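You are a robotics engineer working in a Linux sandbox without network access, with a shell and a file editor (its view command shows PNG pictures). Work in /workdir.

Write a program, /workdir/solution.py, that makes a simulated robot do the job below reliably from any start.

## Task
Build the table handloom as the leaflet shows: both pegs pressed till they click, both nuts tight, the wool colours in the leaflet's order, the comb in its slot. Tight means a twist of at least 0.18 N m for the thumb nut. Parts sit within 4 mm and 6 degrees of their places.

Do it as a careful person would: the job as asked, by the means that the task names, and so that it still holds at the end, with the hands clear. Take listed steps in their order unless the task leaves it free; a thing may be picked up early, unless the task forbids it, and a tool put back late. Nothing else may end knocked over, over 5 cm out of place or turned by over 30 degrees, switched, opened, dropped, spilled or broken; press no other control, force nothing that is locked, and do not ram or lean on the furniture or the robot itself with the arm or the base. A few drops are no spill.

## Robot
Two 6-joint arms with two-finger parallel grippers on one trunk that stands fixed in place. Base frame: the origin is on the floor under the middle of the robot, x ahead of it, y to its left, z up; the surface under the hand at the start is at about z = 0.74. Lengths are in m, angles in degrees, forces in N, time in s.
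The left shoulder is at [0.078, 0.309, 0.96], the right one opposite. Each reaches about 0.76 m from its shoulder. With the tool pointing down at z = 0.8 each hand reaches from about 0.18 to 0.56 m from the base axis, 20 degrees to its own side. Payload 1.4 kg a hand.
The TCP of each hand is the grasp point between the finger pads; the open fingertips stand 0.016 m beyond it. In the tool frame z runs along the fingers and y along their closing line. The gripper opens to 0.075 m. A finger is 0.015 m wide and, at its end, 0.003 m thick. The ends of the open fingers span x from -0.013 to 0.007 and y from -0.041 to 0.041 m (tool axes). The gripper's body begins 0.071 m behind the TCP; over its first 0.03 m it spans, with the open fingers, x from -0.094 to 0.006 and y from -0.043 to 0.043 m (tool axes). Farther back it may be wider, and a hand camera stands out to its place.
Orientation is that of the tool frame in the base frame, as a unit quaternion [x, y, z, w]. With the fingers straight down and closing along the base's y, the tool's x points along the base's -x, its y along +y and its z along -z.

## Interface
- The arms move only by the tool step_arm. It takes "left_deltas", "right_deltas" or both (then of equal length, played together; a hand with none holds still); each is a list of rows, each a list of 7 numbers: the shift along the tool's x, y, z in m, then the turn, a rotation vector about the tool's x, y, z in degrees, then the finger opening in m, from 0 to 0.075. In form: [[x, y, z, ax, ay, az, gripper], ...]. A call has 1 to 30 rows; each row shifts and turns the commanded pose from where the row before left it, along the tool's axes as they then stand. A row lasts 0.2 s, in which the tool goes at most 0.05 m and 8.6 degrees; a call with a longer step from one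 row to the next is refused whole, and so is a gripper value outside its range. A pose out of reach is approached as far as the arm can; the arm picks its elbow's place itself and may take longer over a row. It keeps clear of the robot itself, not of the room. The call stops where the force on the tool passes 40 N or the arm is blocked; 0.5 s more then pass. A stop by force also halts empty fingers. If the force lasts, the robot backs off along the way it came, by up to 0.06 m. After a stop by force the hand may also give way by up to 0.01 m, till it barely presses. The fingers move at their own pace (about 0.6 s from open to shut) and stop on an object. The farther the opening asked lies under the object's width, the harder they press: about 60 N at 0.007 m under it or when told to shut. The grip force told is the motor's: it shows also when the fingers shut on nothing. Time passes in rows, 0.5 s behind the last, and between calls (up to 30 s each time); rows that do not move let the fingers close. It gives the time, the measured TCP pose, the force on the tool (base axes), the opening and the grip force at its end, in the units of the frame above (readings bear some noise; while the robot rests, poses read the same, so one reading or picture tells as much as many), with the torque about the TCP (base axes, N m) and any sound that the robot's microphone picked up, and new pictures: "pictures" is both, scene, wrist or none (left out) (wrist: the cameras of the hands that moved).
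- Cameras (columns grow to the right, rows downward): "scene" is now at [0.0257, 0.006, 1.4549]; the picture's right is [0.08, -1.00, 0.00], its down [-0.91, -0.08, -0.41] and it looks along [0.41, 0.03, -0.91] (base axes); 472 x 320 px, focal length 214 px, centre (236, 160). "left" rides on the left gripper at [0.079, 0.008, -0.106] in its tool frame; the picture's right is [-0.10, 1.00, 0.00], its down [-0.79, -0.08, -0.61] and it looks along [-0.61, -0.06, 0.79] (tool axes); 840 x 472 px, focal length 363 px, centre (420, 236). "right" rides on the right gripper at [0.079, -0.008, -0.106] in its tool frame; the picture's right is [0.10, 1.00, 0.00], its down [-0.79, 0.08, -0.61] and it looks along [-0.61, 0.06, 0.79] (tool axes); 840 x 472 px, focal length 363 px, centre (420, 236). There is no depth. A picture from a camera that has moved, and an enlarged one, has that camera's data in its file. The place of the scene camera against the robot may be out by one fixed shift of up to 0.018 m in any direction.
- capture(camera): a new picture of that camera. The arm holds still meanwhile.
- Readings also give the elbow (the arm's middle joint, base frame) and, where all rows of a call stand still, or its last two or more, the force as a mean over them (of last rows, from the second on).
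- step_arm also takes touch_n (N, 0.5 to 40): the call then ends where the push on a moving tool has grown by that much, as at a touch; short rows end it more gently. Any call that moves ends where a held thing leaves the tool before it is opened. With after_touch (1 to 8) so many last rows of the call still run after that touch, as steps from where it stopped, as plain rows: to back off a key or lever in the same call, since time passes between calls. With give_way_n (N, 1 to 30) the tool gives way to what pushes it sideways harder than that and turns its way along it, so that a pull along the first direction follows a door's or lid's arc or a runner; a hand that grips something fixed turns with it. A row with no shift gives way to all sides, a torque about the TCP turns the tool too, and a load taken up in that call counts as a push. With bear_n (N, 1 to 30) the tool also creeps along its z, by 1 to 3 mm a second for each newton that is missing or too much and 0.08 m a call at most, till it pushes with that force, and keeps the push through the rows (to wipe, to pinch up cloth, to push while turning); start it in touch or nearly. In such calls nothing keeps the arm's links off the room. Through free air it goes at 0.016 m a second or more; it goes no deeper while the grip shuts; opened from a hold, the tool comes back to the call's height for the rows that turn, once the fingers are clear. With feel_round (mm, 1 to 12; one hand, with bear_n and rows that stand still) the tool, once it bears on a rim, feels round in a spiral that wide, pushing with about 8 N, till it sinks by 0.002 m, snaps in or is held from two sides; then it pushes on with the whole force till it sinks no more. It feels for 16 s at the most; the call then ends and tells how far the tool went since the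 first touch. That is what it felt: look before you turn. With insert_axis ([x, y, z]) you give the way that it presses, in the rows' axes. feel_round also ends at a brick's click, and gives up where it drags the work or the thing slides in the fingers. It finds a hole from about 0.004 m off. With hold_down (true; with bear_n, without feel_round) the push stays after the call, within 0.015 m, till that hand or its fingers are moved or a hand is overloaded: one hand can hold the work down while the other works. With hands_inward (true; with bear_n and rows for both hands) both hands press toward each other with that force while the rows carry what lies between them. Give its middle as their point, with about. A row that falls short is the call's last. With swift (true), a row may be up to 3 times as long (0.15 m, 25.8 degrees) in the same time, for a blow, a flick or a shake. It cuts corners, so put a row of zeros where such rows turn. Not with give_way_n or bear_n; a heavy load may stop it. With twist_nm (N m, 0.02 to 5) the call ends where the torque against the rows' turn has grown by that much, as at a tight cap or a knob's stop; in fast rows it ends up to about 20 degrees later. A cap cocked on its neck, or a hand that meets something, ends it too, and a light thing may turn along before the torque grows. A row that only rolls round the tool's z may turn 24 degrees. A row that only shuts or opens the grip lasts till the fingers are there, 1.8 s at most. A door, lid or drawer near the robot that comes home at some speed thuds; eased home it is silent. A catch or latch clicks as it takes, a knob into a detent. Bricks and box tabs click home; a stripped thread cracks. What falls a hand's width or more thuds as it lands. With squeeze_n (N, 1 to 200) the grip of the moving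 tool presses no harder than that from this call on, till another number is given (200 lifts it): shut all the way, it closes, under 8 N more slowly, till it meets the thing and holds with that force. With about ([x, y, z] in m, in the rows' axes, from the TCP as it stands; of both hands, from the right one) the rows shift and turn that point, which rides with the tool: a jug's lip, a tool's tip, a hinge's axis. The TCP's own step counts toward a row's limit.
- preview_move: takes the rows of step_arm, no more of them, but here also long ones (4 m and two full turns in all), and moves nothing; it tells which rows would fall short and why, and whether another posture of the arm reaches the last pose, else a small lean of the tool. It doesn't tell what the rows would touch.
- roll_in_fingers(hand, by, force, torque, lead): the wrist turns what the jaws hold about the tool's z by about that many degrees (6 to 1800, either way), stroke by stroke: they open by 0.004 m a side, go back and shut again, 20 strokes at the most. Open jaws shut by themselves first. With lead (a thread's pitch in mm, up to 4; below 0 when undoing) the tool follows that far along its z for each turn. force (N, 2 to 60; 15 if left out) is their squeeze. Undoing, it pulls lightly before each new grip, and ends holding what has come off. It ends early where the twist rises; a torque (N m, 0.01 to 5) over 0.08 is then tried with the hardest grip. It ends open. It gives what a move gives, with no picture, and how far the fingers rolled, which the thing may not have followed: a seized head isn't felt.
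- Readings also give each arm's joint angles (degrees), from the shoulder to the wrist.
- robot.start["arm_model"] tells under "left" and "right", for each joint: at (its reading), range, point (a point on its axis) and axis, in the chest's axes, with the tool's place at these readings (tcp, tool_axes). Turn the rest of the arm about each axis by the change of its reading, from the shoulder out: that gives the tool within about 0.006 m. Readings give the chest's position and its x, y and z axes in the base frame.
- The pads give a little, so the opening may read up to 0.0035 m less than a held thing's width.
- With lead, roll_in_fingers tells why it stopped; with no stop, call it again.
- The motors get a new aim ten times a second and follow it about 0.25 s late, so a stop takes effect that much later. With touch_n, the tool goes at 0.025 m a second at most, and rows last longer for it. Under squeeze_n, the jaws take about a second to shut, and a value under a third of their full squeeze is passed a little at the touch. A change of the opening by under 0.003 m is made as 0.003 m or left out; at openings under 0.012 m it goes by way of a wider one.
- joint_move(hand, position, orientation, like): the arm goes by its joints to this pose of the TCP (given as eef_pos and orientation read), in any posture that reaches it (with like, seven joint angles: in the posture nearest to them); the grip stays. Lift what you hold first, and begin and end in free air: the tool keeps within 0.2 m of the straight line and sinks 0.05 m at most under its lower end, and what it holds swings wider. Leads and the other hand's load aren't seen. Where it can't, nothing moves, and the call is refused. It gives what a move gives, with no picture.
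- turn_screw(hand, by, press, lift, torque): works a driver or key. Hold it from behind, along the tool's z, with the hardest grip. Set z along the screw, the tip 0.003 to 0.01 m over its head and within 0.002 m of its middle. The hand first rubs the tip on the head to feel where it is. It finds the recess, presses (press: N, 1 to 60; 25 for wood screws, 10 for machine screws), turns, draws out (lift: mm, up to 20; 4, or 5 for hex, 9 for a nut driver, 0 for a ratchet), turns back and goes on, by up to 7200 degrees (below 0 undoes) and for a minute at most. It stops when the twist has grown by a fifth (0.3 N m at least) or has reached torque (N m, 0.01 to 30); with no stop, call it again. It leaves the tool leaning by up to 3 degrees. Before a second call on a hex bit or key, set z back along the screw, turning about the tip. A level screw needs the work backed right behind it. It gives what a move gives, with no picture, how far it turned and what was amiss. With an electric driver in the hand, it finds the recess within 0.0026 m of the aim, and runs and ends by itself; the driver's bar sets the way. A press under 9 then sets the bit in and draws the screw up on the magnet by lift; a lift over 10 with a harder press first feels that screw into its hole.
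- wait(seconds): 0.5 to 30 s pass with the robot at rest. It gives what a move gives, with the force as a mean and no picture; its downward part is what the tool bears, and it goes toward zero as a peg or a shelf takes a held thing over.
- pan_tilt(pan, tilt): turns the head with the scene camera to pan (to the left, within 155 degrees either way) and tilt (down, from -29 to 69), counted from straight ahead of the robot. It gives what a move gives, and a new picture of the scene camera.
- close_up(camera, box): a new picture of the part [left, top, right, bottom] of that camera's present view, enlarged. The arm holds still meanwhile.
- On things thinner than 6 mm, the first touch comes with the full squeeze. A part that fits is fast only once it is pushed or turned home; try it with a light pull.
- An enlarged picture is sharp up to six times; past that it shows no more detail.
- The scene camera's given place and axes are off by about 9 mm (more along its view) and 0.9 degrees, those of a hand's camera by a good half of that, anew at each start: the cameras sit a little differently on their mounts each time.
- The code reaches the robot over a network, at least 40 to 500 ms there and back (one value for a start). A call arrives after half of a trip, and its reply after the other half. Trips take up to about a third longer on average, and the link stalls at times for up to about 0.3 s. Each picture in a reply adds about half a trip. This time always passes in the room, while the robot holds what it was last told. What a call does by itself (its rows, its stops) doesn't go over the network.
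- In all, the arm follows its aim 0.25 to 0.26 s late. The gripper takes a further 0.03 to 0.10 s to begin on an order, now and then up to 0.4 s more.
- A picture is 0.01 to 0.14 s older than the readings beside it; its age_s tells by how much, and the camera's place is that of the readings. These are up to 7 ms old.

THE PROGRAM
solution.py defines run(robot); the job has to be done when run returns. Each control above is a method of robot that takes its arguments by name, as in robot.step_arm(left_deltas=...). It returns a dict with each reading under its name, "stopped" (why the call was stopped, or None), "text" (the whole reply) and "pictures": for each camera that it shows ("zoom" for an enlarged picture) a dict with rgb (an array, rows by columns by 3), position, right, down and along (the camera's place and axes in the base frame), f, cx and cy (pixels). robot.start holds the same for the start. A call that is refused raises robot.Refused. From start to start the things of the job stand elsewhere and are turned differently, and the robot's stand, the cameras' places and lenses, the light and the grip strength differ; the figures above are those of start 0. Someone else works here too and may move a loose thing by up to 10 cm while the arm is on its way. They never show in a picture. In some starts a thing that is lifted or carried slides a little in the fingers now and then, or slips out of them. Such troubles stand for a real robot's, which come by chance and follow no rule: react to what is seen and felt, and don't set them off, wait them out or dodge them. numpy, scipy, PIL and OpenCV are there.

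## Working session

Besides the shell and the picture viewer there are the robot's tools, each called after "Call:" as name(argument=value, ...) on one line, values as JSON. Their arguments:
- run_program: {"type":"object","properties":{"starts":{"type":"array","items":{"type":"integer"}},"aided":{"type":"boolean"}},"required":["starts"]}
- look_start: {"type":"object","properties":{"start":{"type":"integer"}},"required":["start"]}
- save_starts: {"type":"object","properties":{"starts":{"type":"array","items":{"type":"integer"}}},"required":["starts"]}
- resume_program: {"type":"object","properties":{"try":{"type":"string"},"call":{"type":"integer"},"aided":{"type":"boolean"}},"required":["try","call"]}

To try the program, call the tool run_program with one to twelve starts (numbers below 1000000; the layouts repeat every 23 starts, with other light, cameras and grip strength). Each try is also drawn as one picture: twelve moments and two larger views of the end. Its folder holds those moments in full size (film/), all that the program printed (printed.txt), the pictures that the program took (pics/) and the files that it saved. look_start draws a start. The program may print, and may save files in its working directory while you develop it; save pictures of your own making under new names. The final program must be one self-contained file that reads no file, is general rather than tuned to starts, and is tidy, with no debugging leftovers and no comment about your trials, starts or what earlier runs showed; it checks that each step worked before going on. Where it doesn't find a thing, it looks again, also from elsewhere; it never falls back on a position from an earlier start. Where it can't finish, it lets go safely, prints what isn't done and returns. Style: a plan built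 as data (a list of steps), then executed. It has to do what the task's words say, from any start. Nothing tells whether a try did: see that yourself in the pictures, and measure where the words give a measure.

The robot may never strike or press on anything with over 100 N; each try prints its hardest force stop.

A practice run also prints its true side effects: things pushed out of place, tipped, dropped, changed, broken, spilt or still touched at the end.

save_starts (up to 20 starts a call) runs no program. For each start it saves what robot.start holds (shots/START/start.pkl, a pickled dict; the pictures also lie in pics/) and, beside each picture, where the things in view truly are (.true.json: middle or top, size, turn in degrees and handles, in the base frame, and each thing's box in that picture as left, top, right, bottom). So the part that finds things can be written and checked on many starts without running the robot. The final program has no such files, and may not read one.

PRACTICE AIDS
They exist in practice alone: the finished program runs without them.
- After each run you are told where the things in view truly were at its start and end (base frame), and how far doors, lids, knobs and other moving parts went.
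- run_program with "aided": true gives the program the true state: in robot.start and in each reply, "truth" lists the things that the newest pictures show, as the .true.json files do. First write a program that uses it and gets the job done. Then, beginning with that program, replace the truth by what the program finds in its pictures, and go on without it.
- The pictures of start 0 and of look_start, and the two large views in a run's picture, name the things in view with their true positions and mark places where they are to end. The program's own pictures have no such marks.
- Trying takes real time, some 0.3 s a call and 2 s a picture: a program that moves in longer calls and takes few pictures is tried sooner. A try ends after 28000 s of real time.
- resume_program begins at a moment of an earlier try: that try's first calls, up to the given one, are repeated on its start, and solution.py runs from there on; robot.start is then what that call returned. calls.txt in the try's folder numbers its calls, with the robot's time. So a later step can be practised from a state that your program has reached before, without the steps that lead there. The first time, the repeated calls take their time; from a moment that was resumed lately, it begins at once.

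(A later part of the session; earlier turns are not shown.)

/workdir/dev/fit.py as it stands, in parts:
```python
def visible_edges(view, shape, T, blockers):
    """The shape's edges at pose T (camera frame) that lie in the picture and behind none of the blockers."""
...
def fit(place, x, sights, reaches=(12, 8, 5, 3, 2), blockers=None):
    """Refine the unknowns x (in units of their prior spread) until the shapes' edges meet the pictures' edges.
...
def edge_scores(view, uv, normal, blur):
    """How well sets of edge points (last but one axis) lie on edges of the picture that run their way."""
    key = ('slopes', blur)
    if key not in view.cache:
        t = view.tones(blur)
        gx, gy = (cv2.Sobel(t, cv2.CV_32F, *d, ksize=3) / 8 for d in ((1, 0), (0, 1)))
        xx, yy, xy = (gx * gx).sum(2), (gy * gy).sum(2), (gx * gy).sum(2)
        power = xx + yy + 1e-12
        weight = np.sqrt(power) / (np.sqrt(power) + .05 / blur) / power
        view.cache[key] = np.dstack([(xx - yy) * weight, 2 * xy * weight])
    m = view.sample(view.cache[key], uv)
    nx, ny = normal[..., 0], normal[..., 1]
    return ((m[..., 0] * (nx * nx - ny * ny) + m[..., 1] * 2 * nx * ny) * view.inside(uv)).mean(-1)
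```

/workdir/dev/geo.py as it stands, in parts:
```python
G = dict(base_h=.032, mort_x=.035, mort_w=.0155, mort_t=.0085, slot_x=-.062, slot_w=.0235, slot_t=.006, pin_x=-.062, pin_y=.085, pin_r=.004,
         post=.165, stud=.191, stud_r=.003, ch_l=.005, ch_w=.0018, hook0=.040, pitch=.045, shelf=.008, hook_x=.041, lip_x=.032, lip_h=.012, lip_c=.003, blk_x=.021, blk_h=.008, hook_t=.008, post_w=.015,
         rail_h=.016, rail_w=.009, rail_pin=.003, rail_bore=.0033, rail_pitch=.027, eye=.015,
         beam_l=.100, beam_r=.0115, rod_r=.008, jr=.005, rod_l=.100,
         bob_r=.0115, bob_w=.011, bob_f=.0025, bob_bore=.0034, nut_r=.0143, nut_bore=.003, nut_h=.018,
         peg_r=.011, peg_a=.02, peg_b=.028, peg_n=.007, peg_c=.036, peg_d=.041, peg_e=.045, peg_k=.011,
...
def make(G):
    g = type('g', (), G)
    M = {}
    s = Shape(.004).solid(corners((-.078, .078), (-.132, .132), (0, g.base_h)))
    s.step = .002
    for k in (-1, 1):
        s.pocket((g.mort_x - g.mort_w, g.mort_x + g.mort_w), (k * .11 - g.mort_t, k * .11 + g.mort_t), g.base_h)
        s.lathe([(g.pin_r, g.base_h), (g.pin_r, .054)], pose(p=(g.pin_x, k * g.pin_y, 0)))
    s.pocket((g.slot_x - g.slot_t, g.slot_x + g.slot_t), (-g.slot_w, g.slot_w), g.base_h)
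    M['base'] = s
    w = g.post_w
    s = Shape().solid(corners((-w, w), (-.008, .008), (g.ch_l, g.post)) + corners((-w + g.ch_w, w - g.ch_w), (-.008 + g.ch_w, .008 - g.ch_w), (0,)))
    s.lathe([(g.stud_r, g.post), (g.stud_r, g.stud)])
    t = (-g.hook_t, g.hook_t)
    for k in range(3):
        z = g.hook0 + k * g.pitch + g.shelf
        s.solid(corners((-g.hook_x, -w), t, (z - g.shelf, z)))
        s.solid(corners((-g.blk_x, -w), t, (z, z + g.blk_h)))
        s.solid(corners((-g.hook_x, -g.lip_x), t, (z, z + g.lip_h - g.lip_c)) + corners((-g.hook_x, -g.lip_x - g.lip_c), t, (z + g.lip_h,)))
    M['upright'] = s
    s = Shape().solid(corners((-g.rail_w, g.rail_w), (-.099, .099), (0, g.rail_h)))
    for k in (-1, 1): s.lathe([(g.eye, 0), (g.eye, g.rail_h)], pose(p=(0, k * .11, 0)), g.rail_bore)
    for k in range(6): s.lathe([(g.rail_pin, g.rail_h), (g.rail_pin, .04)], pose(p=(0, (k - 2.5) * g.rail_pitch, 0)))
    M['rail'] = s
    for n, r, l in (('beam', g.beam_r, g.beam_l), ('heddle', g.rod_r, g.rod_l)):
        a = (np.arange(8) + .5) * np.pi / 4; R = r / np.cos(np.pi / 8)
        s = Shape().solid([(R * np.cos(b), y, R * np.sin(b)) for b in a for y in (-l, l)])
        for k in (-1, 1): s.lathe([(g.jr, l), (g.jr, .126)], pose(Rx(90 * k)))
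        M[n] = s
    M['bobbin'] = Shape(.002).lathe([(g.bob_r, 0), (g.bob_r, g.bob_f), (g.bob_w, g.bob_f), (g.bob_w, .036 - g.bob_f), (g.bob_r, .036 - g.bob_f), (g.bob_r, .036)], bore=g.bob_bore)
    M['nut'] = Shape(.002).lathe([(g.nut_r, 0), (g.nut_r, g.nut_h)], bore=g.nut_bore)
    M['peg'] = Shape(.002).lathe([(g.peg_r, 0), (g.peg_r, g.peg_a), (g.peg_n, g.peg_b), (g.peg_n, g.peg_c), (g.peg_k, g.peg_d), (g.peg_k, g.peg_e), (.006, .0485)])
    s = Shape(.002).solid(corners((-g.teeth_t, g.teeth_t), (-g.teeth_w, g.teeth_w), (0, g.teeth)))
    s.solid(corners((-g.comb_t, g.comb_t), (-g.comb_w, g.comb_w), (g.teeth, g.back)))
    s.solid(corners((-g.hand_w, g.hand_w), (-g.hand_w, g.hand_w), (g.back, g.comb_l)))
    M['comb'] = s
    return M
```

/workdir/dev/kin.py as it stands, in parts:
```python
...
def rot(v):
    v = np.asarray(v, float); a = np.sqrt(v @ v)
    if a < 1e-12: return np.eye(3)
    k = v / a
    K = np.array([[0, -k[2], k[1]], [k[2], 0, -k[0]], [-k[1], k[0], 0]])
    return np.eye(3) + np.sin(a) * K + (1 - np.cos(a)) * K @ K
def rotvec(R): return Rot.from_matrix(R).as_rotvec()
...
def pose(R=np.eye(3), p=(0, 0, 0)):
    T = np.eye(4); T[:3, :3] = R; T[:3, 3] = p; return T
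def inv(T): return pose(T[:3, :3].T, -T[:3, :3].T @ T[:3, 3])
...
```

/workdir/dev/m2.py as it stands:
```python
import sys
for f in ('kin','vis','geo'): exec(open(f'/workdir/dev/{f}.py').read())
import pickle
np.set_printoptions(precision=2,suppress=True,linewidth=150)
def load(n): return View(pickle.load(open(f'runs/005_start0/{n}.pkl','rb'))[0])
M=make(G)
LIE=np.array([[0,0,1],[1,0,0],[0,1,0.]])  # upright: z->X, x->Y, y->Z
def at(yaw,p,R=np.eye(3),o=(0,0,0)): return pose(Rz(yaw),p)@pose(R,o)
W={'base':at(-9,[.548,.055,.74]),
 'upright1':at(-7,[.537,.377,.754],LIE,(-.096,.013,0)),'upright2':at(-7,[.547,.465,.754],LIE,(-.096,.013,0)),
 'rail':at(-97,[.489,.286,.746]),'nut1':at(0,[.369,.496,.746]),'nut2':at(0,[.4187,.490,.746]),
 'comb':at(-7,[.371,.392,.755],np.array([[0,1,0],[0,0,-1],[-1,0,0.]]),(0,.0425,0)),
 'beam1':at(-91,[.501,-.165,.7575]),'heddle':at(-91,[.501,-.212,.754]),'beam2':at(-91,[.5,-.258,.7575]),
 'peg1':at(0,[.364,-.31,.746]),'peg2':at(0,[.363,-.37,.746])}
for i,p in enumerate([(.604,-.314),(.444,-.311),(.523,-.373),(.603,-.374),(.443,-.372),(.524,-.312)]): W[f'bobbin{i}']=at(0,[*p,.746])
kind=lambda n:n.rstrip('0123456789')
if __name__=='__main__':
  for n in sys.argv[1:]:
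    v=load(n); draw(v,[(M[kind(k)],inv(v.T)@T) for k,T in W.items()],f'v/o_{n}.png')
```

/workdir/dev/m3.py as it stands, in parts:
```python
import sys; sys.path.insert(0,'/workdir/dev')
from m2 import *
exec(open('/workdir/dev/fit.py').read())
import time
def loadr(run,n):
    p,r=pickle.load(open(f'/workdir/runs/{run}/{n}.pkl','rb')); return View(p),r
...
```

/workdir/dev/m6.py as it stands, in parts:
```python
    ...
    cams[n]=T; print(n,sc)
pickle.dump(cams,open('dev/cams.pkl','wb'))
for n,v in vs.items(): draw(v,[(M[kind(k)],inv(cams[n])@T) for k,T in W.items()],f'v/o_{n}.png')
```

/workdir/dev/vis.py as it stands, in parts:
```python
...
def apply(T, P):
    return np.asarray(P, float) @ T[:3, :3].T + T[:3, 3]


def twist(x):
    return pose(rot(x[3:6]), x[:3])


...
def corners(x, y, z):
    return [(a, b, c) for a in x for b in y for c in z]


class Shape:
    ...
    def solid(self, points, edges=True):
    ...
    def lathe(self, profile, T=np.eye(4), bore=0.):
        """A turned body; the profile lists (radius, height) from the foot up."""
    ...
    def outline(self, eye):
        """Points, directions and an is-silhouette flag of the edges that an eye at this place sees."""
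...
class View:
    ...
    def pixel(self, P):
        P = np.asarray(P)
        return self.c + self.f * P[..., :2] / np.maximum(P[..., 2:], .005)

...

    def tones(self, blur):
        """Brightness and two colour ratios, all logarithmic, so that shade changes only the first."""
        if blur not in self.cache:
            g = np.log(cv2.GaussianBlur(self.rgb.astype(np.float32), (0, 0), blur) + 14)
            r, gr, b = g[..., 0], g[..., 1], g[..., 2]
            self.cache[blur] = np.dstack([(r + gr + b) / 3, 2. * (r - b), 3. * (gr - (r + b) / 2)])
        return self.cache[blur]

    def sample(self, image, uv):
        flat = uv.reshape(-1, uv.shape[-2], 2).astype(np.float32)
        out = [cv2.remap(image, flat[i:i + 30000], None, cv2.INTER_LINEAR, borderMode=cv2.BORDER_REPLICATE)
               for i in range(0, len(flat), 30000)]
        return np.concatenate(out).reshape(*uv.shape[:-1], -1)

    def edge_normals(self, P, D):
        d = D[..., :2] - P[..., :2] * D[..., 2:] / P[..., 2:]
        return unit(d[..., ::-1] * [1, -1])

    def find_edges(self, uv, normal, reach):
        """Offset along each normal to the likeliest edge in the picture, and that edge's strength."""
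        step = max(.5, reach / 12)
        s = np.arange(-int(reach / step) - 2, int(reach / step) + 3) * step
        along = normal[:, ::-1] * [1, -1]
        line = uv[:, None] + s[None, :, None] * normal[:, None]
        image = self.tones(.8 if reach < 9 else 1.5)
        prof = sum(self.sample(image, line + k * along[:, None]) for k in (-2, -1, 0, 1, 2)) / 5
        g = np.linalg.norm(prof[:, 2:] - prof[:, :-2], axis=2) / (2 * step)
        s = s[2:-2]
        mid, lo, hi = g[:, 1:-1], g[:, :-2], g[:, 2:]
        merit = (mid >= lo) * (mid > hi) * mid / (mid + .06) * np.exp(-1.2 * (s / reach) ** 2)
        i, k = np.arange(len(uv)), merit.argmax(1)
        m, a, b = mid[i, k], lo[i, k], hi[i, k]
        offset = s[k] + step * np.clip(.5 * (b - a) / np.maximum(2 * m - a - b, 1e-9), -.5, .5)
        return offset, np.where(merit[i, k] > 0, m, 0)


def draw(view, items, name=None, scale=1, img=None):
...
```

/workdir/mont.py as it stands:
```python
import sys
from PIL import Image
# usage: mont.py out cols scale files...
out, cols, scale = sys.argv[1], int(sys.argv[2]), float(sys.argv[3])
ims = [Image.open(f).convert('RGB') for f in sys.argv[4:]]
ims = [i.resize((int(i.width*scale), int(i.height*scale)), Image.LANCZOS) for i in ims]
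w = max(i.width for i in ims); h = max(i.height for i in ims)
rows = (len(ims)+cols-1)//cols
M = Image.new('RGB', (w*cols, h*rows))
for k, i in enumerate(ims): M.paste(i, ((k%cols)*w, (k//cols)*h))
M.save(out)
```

View /workdir/v/a.png

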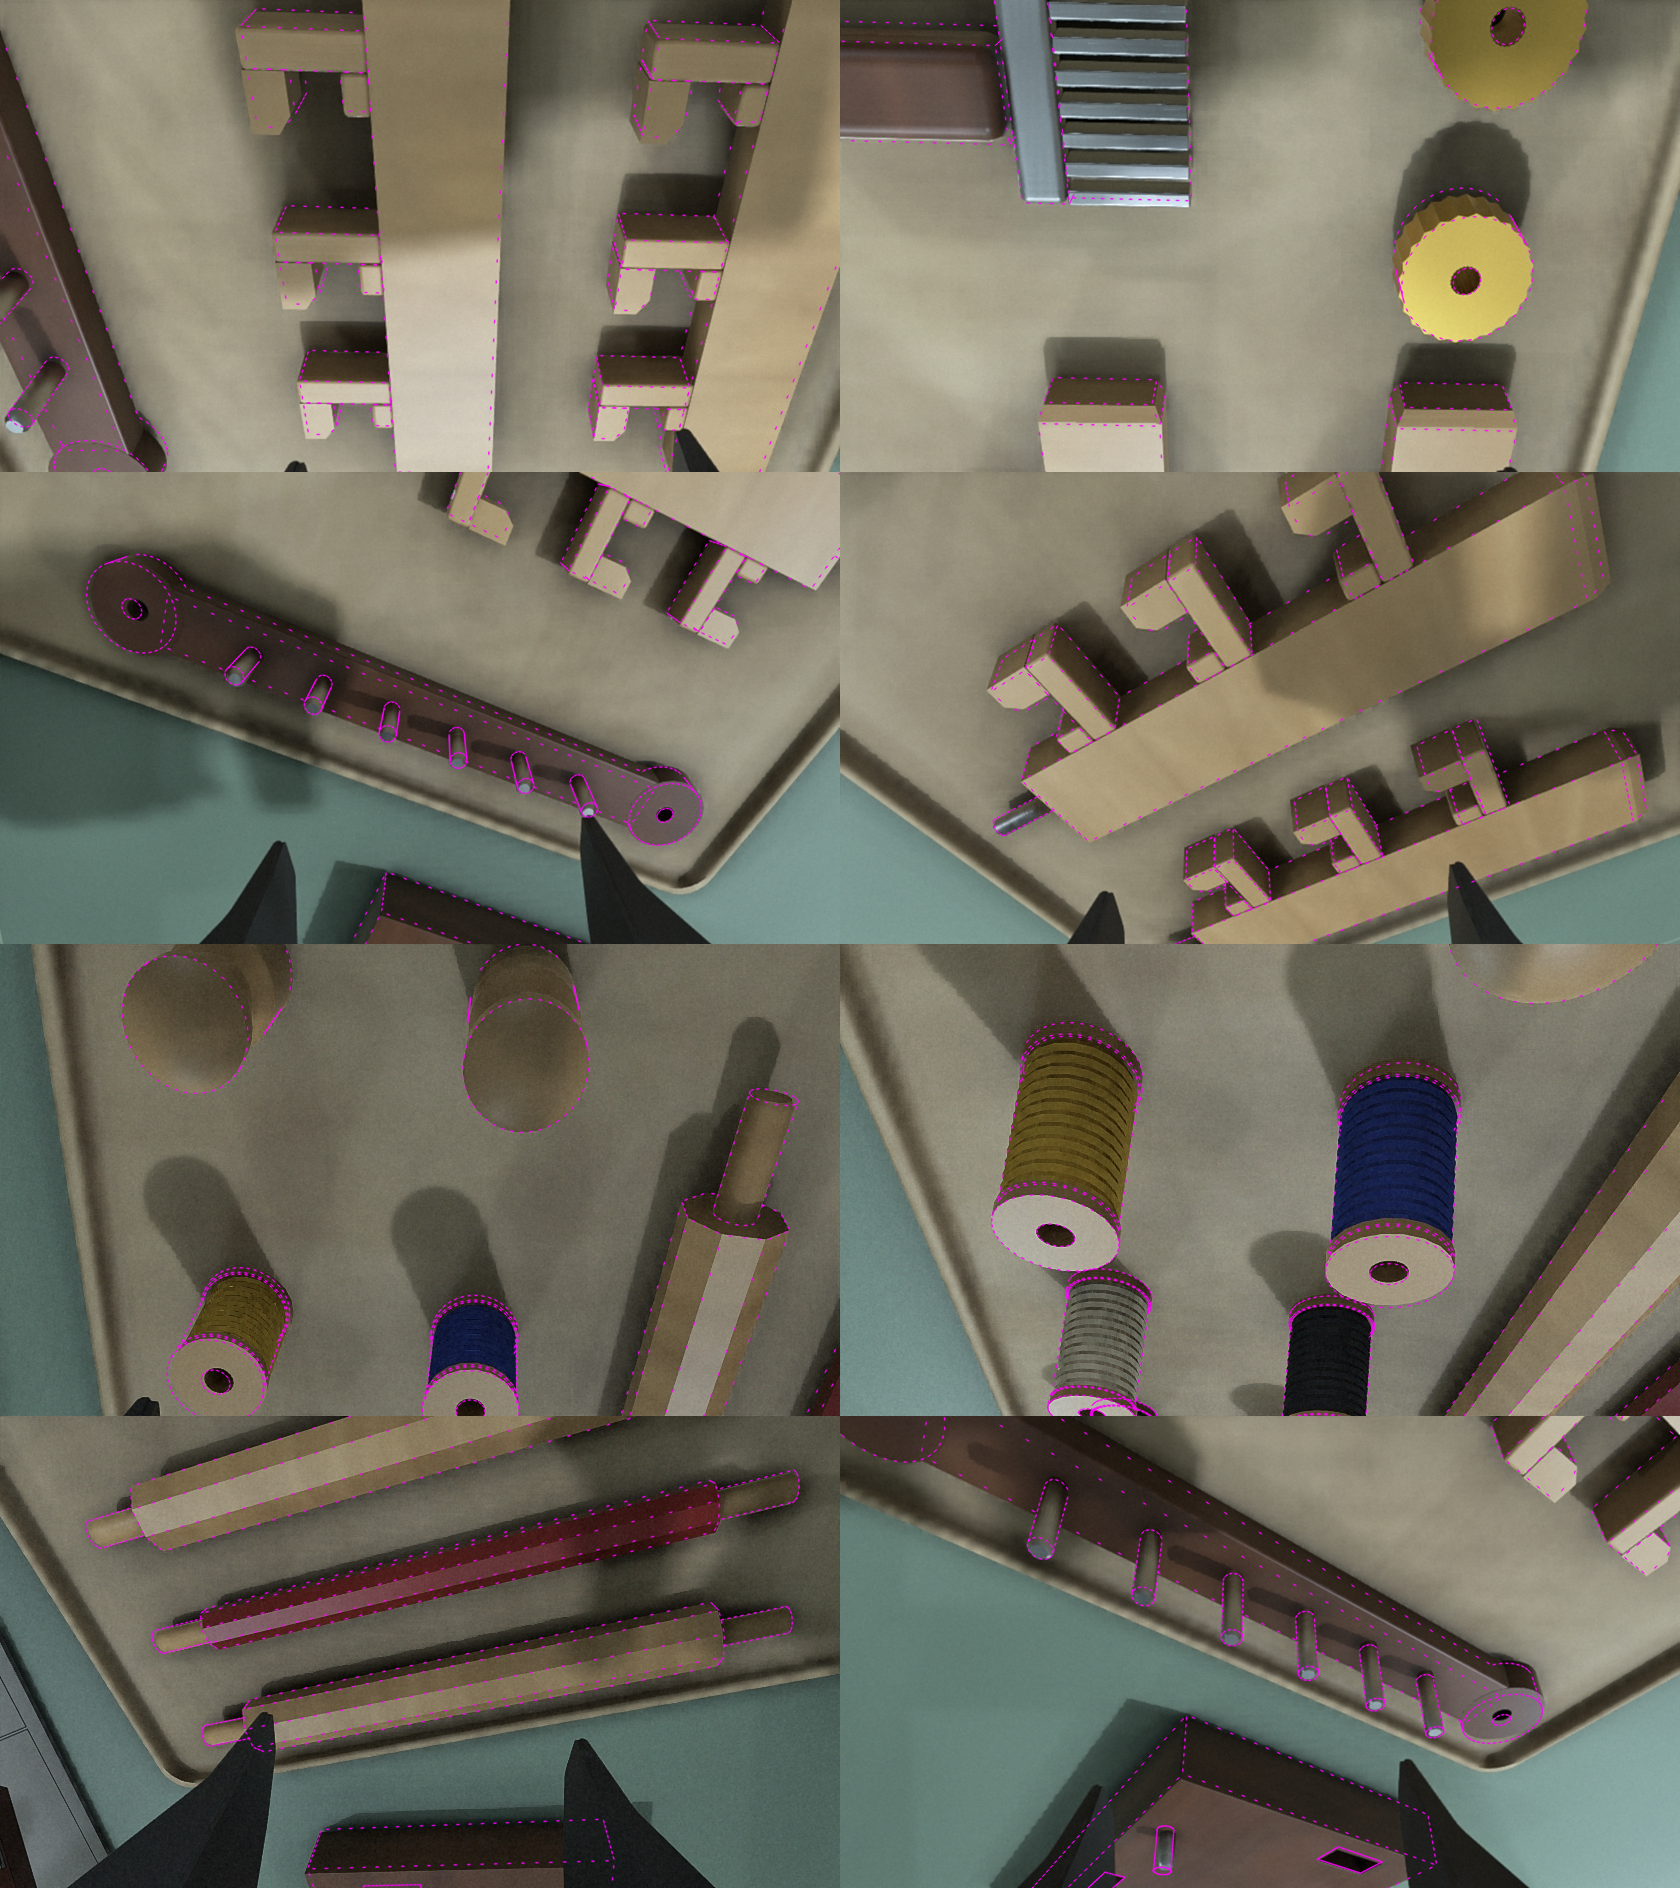

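```bash
cd /workdir; python3 - <<'EOF'
s=open('dev/geo.py').read()
s=s.replace("s.lathe([(g.pin_r, g.base_h), (g.pin_r, .054)]","s.lathe([(g.pin_r, g.base_h), (g.pin_r, .052), (g.pin_tip, .054)]")
s=s.replace("[(g.rail_pin, g.rail_h), (g.rail_pin, .04)]","[(g.rail_pin, g.rail_h), (g.rail_pin, .0385), (g.rail_tip, .04)]")
s=s.replace("G = dict(","G = dict(pin_tip=.0032, rail_tip=.0022, nut_z=.0001, bob_z=.0001, jl=.126, rail_y=.11, mort_y=.11, lip_t=.0075, ")
s=s.replace("(g.nut_r, 0)","(g.nut_r, g.nut_z)").replace("[(g.bob_r, 0)","[(g.bob_r, g.bob_z)").replace("(g.jr, .126)","(g.jr, g.jl)").replace("pose(p=(0, k * .11, 0))","pose(p=(0, k * g.rail_y, 0))").replace("k * .11 -","k * g.mort_y -").replace("k * .11 +","k * g.mort_y +")
s=s.replace("s.solid(corners((-g.hook_x, -g.lip_x), t,","t = (-g.lip_t, g.lip_t)\n        s.solid(corners((-g.hook_x, -g.lip_x), t,").replace("        z = g.hook0 + k * g.pitch + g.shelf\n","        z = g.hook0 + k * g.pitch + g.shelf; t = (-g.hook_t, g.hook_t)\n")
open('dev/geo.py','w').write(s)
EOF
cat > dev/m7.py <<'EOF'
import sys; sys.path.insert(0,'/workdir/dev')
from m3 import *
from scipy.spatial import cKDTree
names=list(W)
cams=pickle.load(open('dev/cams.pkl','rb'))
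vs={n:load(n) for n in cams}
keys=list(G)
cid={n:('s' if n[0]=='s' else n) for n in vs}; cl=sorted(set(cid.values()))
N=len(keys)+6*len(cl)+6*len(names)
G0=dict(G); acc=np.zeros(N)
sig=np.r_[[.001]*len(keys),np.tile([.02]*3+[.1]*3,len(cl)),np.tile([.002,.002,.0003,.003,.003,.03],len(names))]
for it,reach in enumerate((6,5,4,3,2.5,2,2)):
    M=make(G); Mp={k:make({**G,k:G[k]+2e-5}) for k in keys} 
    H=np.diag(1/sig**2); b=-acc/sig**2; st={}
    for n,v in vs.items():
        for j,k in enumerate(names):
            if n[0]=='l' and kind(k) in('beam','heddle','bobbin','peg'): continue
            if n[0]=='r' and kind(k) not in('beam','heddle','bobbin','peg'): continue
            T=inv(cams[n])@W[k]; sh=M[kind(k)]
            P,D,S=visible_edges(v,sh,T,[])
            if len(P)<8: continue
            C=apply(T,P); nn=v.edge_normals(C,D@T[:3,:3].T); uv=v.pixel(C)
            d,s=v.find_edges(uv,nn,reach)
            grad=v.f/C[:,2:]*np.c_[nn,-(nn*C[:,:2]).sum(1)/C[:,2]]
            A=np.zeros((len(P),N))
            for i,key in enumerate(keys):
                o=Mp[key][kind(k)]
                if o.hull.shape==sh.hull.shape and np.allclose(o.hull.sum(0),sh.hull.sum(0),atol=1e-10,rtol=0) and o.edges.shape==sh.edges.shape and np.array_equal(o.edges,sh.edges): continue
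                Q=o.outline(inv(T)[:3,3])[0]; dist,ix=cKDTree(Q).query(P)
                A[:,i]=(((Q[ix]-P)@T[:3,:3].T)*grad).sum(1)/2e-5*(dist<1.5e-4)
            c=len(keys)+6*cl.index(cid[n]); A[:,c:c+6]=np.c_[grad,np.cross(C,grad)]
            gw=grad@cams[n][:3,:3].T; Pw=P@W[k][:3,:3].T
            c=len(keys)+6*len(cl)+6*j; A[:,c:c+6]=np.c_[gw,np.cross(Pw,gw)]
            w=s/(s+.03)*(s>.01)/(1+(d/(.5*reach))**2)**2*(v.sample(v.rgb.astype('f4'),uv[None])[0].max(1)>35)
            H+=A.T@(A*w[:,None]); b+=A.T@(w*d); st.setdefault(kind(k),[]).append(np.abs(d)<1)
    dx=np.linalg.solve(H,b); acc+=dx
    for i,k in enumerate(keys): G[k]+=dx[i]
    for n in vs: c=len(keys)+6*cl.index(cid[n]); cams[n]=cams[n]@inv(twist(dx[c:c+6]))
    for j,k in enumerate(names):
        c=len(keys)+6*len(cl)+6*j; W[k]=pose(rot(dx[c+3:c+6])@W[k][:3,:3],W[k][:3,3]+dx[c:c+3])
    print({k:round(np.concatenate(x).mean(),2).item() for k,x in st.items()})
sd=np.sqrt(np.diag(np.linalg.inv(H)))
print(', '.join(f'{k} {G[k]*1000:.2f}±{sd[i]*1000:.2f}' for i,k in enumerate(keys)))
for k in names: print(k,(W[k][:3,3]*1000).round(1),np.degrees(rotvec(W[k][:3,:3])).round(1),end='; ')
M=make(G)
for n,v in vs.items(): draw(v,[(M[kind(k)],inv(cams[n])@T) for k,T in W.items()],f'v/o_{n}.png',2)
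pickle.dump((G,W,cams),open('dev/geo.pkl','wb'))
EOF
python3 dev/m7.py; python3 mont.py v/a.png 2 1 v/o_{s4,s7}.png
```

```text
{'base': 0.52, 'upright': 0.51, 'rail': 0.44, 'nut': 0.39, 'comb': 0.39, 'beam': 0.76, 'heddle': 0.46, 'peg': 0.35, 'bobbin': 0.24}
{'base': 0.81, 'upright': 0.74, 'rail': 0.58, 'nut': 0.64, 'comb': 0.57, 'beam': 0.85, 'heddle': 0.77, 'peg': 0.42, 'bobbin': 0.41}
{'base': 0.83, 'upright': 0.84, 'rail': 0.67, 'nut': 0.68, 'comb': 0.63, 'beam': 0.89, 'heddle': 0.8, 'peg': 0.54, 'bobbin': 0.61}
{'base': 0.83, 'upright': 0.87, 'rail': 0.73, 'nut': 0.68, 'comb': 0.67, 'beam': 0.91, 'heddle': 0.81, 'peg': 0.88, 'bobbin': 0.71}
{'base': 0.82, 'upright': 0.9, 'rail': 0.76, 'nut': 0.68, 'comb': 0.7, 'beam': 0.92, 'heddle': 0.81, 'peg': 0.94, 'bobbin': 0.74}
{'base': 0.82, 'upright': 0.91, 'rail': 0.8, 'nut': 0.69, 'comb': 0.72, 'beam': 0.93, 'heddle': 0.8, 'peg': 0.95, 'bobbin': 0.77}
{'base': 0.81, 'upright': 0.91, 'rail': 0.83, 'nut': 0.69, 'comb': 0.74, 'beam': 0.93, 'heddle': 0.81, 'peg': 0.95, 'bobbin': 0.77}
pin_tip 3.19±0.08, rail_tip 2.09±0.03, nut_z 0.14±0.45, bob_z -0.01±0.06, jl 124.68±0.16, rail_y 110.04±0.09, mort_y 109.81±0.18, lip_t 7.93±0.06, base_h 34.09±0.20, mort_x 35.25±0.27, mort_w 14.60±0.27, mort_t 7.14±0.16, slot_x -61.74±0.30, slot_w 22.38±0.34, slot_t 4.99±0.29, pin_x -61.13±0.12, pin_y 84.97±0.08, pin_r 3.65±0.05, post 165.30±0.16, stud 190.92±0.28, stud_r 2.84±0.08, ch_l 4.07±0.06, ch_w 1.67±0.06, hook0 41.19±0.07, pitch 44.06±0.04, shelf 7.56±0.03, hook_x 41.92±0.04, lip_x 32.83±0.05, lip_h 13.37±0.06, lip_c 3.49±0.13, blk_x 20.97±0.06, blk_h 8.81±0.08, hook_t 7.69±0.04, post_w 15.09±0.02, rail_h 14.10±0.08, rail_w 11.15±0.04, rail_pin 2.82±0.02, rail_bore 2.99±0.12, rail_pitch 27.04±0.02, eye 15.88±0.04, beam_l 99.85±0.13,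 beam_r 11.56±0.02, rod_r 7.97±0.04, jr 5.06±0.03, rod_l 99.49±0.17, bob_r 11.38±0.02, bob_w 10.70±0.02, bob_f 3.13±0.04, bob_bore 2.94±0.20, nut_r 14.60±0.04, nut_bore 3.12±0.05, nut_h 17.71±0.36, peg_r 10.88±0.05, peg_a 19.77±0.89, peg_b 27.98±1.00, peg_n 7.00±1.00, peg_c 36.00±1.00, peg_d 41.00±1.00, peg_e 45.88±0.24, peg_k 10.98±0.03, teeth 26.18±0.11, back 35.61±0.11, comb_w 22.26±0.13, comb_t 4.43±0.23, hand_w 8.55±0.04, comb_l 85.11±0.27, teeth_t 3.66±0.25, teeth_w 20.52±0.09
base [548.6  54.3 740.4] [ 0.1  0.  -8.7]; upright1 [443.  402.3 754.2] [72.6 64.1 64.2]; upright2 [453.8 490.  754.3] [72.6 64.1 64.3]; rail [489.4 286.1 745.7] [  0.1   0.2 -97. ]; nut1 [369.  496.1 745.9] [-0.1  0.   0. ]; nut2 [418.7 489.9 746.1] [-0.  0. -0.]; comb [375.3 434.1 754.6] [ 74.3  66.  -74.2]; beam1 [ 501.5 -165.3  757.3] [ -0.1   0.1 -90.9]; heddle [ 500.9 -211.7  753.7] [ -0.2   0.1 -90.9]; beam2 [ 499.5 -258.1  757.4] [  0.   -0.1 -90.9]; peg1 [ 363.8 -310.   746. ] [-0.1  0.1 -0. ]; peg2 [ 363.  -370.3  746. ] [0. 0. 0.]; bobbin0 [ 604.2 -313.9  746. ] [0. 0. 0.]; bobbin1 [ 443.8 -311.2  746. ] [-0.1 -0.3 -0. ]; bobbin2 [ 523.  -372.7  746. ] [-0.1 -0.1 -0. ]; bobbin3 [ 603.3 -374.4  745.8] [0.  0.1 0. ]; bobbin4 [ 442.8 -371.5  746.3] [-0.2 -0.2 -0. ]; bobbin5 [ 523.7 -312.3  746.3] [-0.1 -0.   0. ]; 
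```

View /workdir/v/a.png

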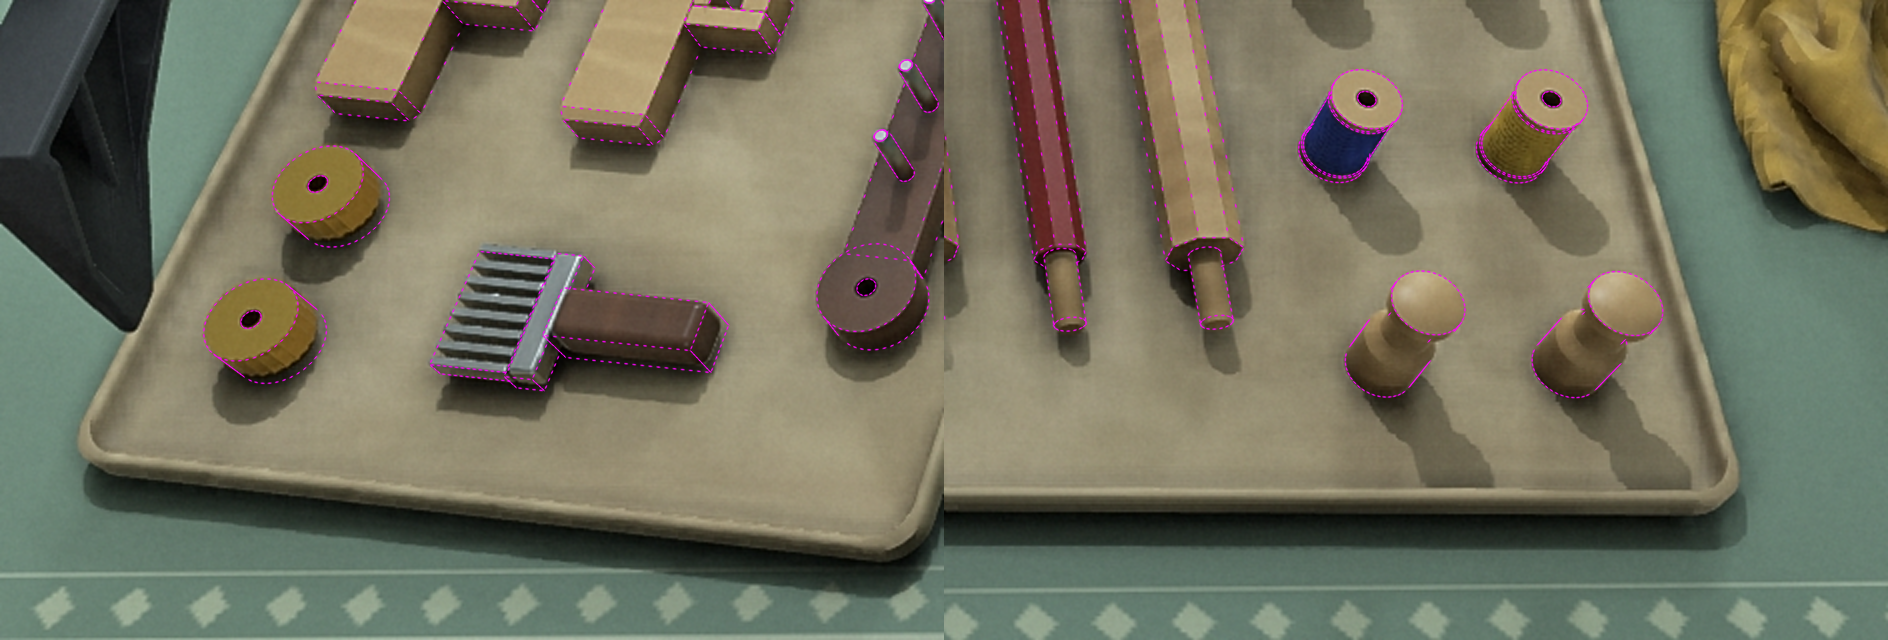

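```bash
cd /workdir; python3 - <<'EOF'
s=open('dev/vis.py').read()
old=s[s.index("    def tones(self"):s.index("    def sample(self")]
new='''    def tones(self, blur):
        """Brightness and two colour differences, the colours stressed so that shadows count for less."""
        if blur not in self.cache:
            mix = np.array([[1 / 3, 1 / 3, 1 / 3], [1.6, 0, -1.6], [-1.2, 2.4, -1.2]], np.float32)
            self.cache[blur] = cv2.GaussianBlur(self.rgb.astype(np.float32), (0, 0), blur) @ mix.T
        return self.cache[blur]

'''
s=s.replace(old,new)
s=s.replace("g = np.linalg.norm(prof[:, 2:] - prof[:, :-2], axis=2) / (2 * step)","g = np.linalg.norm(prof[:, 2:] - prof[:, :-2], axis=2) / (2 * step) / (prof[..., :1].mean(1) + 14)")
open('dev/vis.py','w').write(s)
s=open('dev/fit.py').read()
s=s.replace("        t = view.tones(blur)\n","""        light = cv2.GaussianBlur(view.tones(blur)[..., 0], (0, 0), 2 * blur) + 14
        t = view.tones(blur)
""").replace("ksize=3) / 8 for","ksize=3) / (8 * light[..., None]) for")
open('dev/fit.py','w').write(s)
s=open('dev/geo.py').read()
for a,b in [('base_h=.032','base_h=.034'),('rail_h=.016','rail_h=.014'),('rail_w=.009','rail_w=.011'),('eye=.015','eye=.0158'),('nut_z=.0001','nut_z=.004'),('hook0=.040, pitch=.045','hook0=.041, pitch=.044'),('hook_x=.041, lip_x=.032, lip_h=.012','hook_x=.042, lip_x=.033, lip_h=.0133'),('jl=.126','jl=.125'),('bob_w=.011, bob_f=.0025','bob_w=.0107, bob_f=.003'),('ch_l=.005','ch_l=.004')]: s=s.replace(a,b)
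open('dev/geo.py','w').write(s)
EOF
python3 dev/m7.py | tail -3 | cut -c1-1500; python3 - <<'EOF'
import sys; sys.path.insert(0,'/workdir/dev')
from m3 import *
ims=[]
for run,n in (('007_start2','lf75'),('007_start2','lf25')):
    v,r=loadr(run,n); a=(np.clip(v.rgb/255.,0,1)**.5*1.3*255).clip(0,255).astype('uint8')
    ims.append(cv2.resize(a[170:472,120:720],None,fx=2.5,fy=2.5,interpolation=cv2.INTER_CUBIC))
cv2.imwrite('v/a.png',np.vstack(ims)[...,::-1])
EOF
```

```text
{'base': 0.89, 'upright': 0.91, 'rail': 0.88, 'nut': 0.92, 'comb': 0.7, 'beam': 0.91, 'heddle': 0.86, 'peg': 0.98, 'bobbin': 0.85}
pin_tip 3.11±0.06, rail_tip 1.96±0.03, nut_z 5.82±0.38, bob_z -0.23±0.06, jl 124.34±0.16, rail_y 110.13±0.09, mort_y 110.12±0.06, lip_t 8.01±0.06, base_h 35.43±0.14, mort_x 35.11±0.12, mort_w 15.42±0.09, mort_t 8.27±0.05, slot_x -62.14±0.08, slot_w 23.15±0.11, slot_t 5.58±0.06, pin_x -60.44±0.09, pin_y 85.05±0.07, pin_r 3.83±0.05, post 165.33±0.15, stud 190.92±0.26, stud_r 2.93±0.07, ch_l 4.03±0.06, ch_w 1.54±0.06, hook0 41.40±0.07, pitch 44.04±0.04, shelf 7.31±0.04, hook_x 42.01±0.04, lip_x 32.97±0.05, lip_h 13.51±0.06, lip_c 3.52±0.13, blk_x 20.95±0.05, blk_h 9.10±0.07, hook_t 7.93±0.04, post_w 15.06±0.02, rail_h 13.60±0.07, rail_w 11.69±0.03, rail_pin 2.87±0.02, rail_bore 3.02±0.19, rail_pitch 27.03±0.02, eye 16.03±0.04, beam_l 100.01±0.13, beam_r 11.54±0.02, rod_r 8.01±0.03, jr 5.02±0.03, rod_l 99.62±0.16, bob_r 11.35±0.02, bob_w 10.87±0.02, bob_f 3.28±0.03, bob_bore 3.36±0.04, nut_r 14.58±0.04, nut_bore 3.25±0.04, nut_h 17.89±0.35, peg_r 10.98±0.04, peg_a 19.84±0.84, peg_b 27.98±1.00, peg_n 7.00±1.00, peg_c 36.00±1.00, peg_d 41.00±1.00, peg_e 45.95±0.23, peg_k 11.00±0.03, teeth 25.93±0.11, back 35.74±0.12, comb_w 22.15±0.14, comb_t 4.30±0.27, hand_w 8.62±0.04, comb_l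 85.12±0.25, teeth_t 3.56±0.22, teeth_w 20.62±0.09
base [548.2  54.8 739.9] [ 0.   0.2 -8.7]; upright1 [443.  403.  754.3] [72.5 64.1 64.1]; upright2 [453.8 490.8 754.2] [72.5 64.  64.1]; rail [489.2 286.5 746.1] [  0.    0.1 -97. ]; nut1 [368.9 496.8 746.1] [-0.  0.  0.]; nut2 [418.6 490.6 746.1] [-0.  0. -0.]; comb [375.4 434.8 754.5] [ 74.4  65.9 -74.3]; beam1 [ 501.8 -165.4  757.2] [ -0.1   0.1 -90.9]; heddle [ 501.2 -211.9  753.8] [ -0.1   0.2 -90.9]; beam2 [ 499.6 -258.4  757.4] [  0.   -0.1 -90.9]; peg1 [ 363.7 -310.4  746.1] [-0.  0. -0.]; peg2 [ 362.9 -370.9  746. ] [0. 0. 0.]; bobbin0 [ 604.1 -314.2  746. ] [-0.1 -0.1  0. ]; bobbin1 [ 443.8 -311.6  746.1] [-0.1 -0.2 -0. ]; bobbin2 [ 523.1 -373.3  746. ] [-0.1 -0.1  0. ]; bobbin3 [ 603.2 -374.7  746. ] [-0.1 -0.   0. ]; bobbin4 [ 442.9 -372.1  746.2] [-0.2 -0.2 -0. ]; bobbin5 [ 523.8 -312.8  746.2] [-0.1 -0.1 -0. ]; 
```

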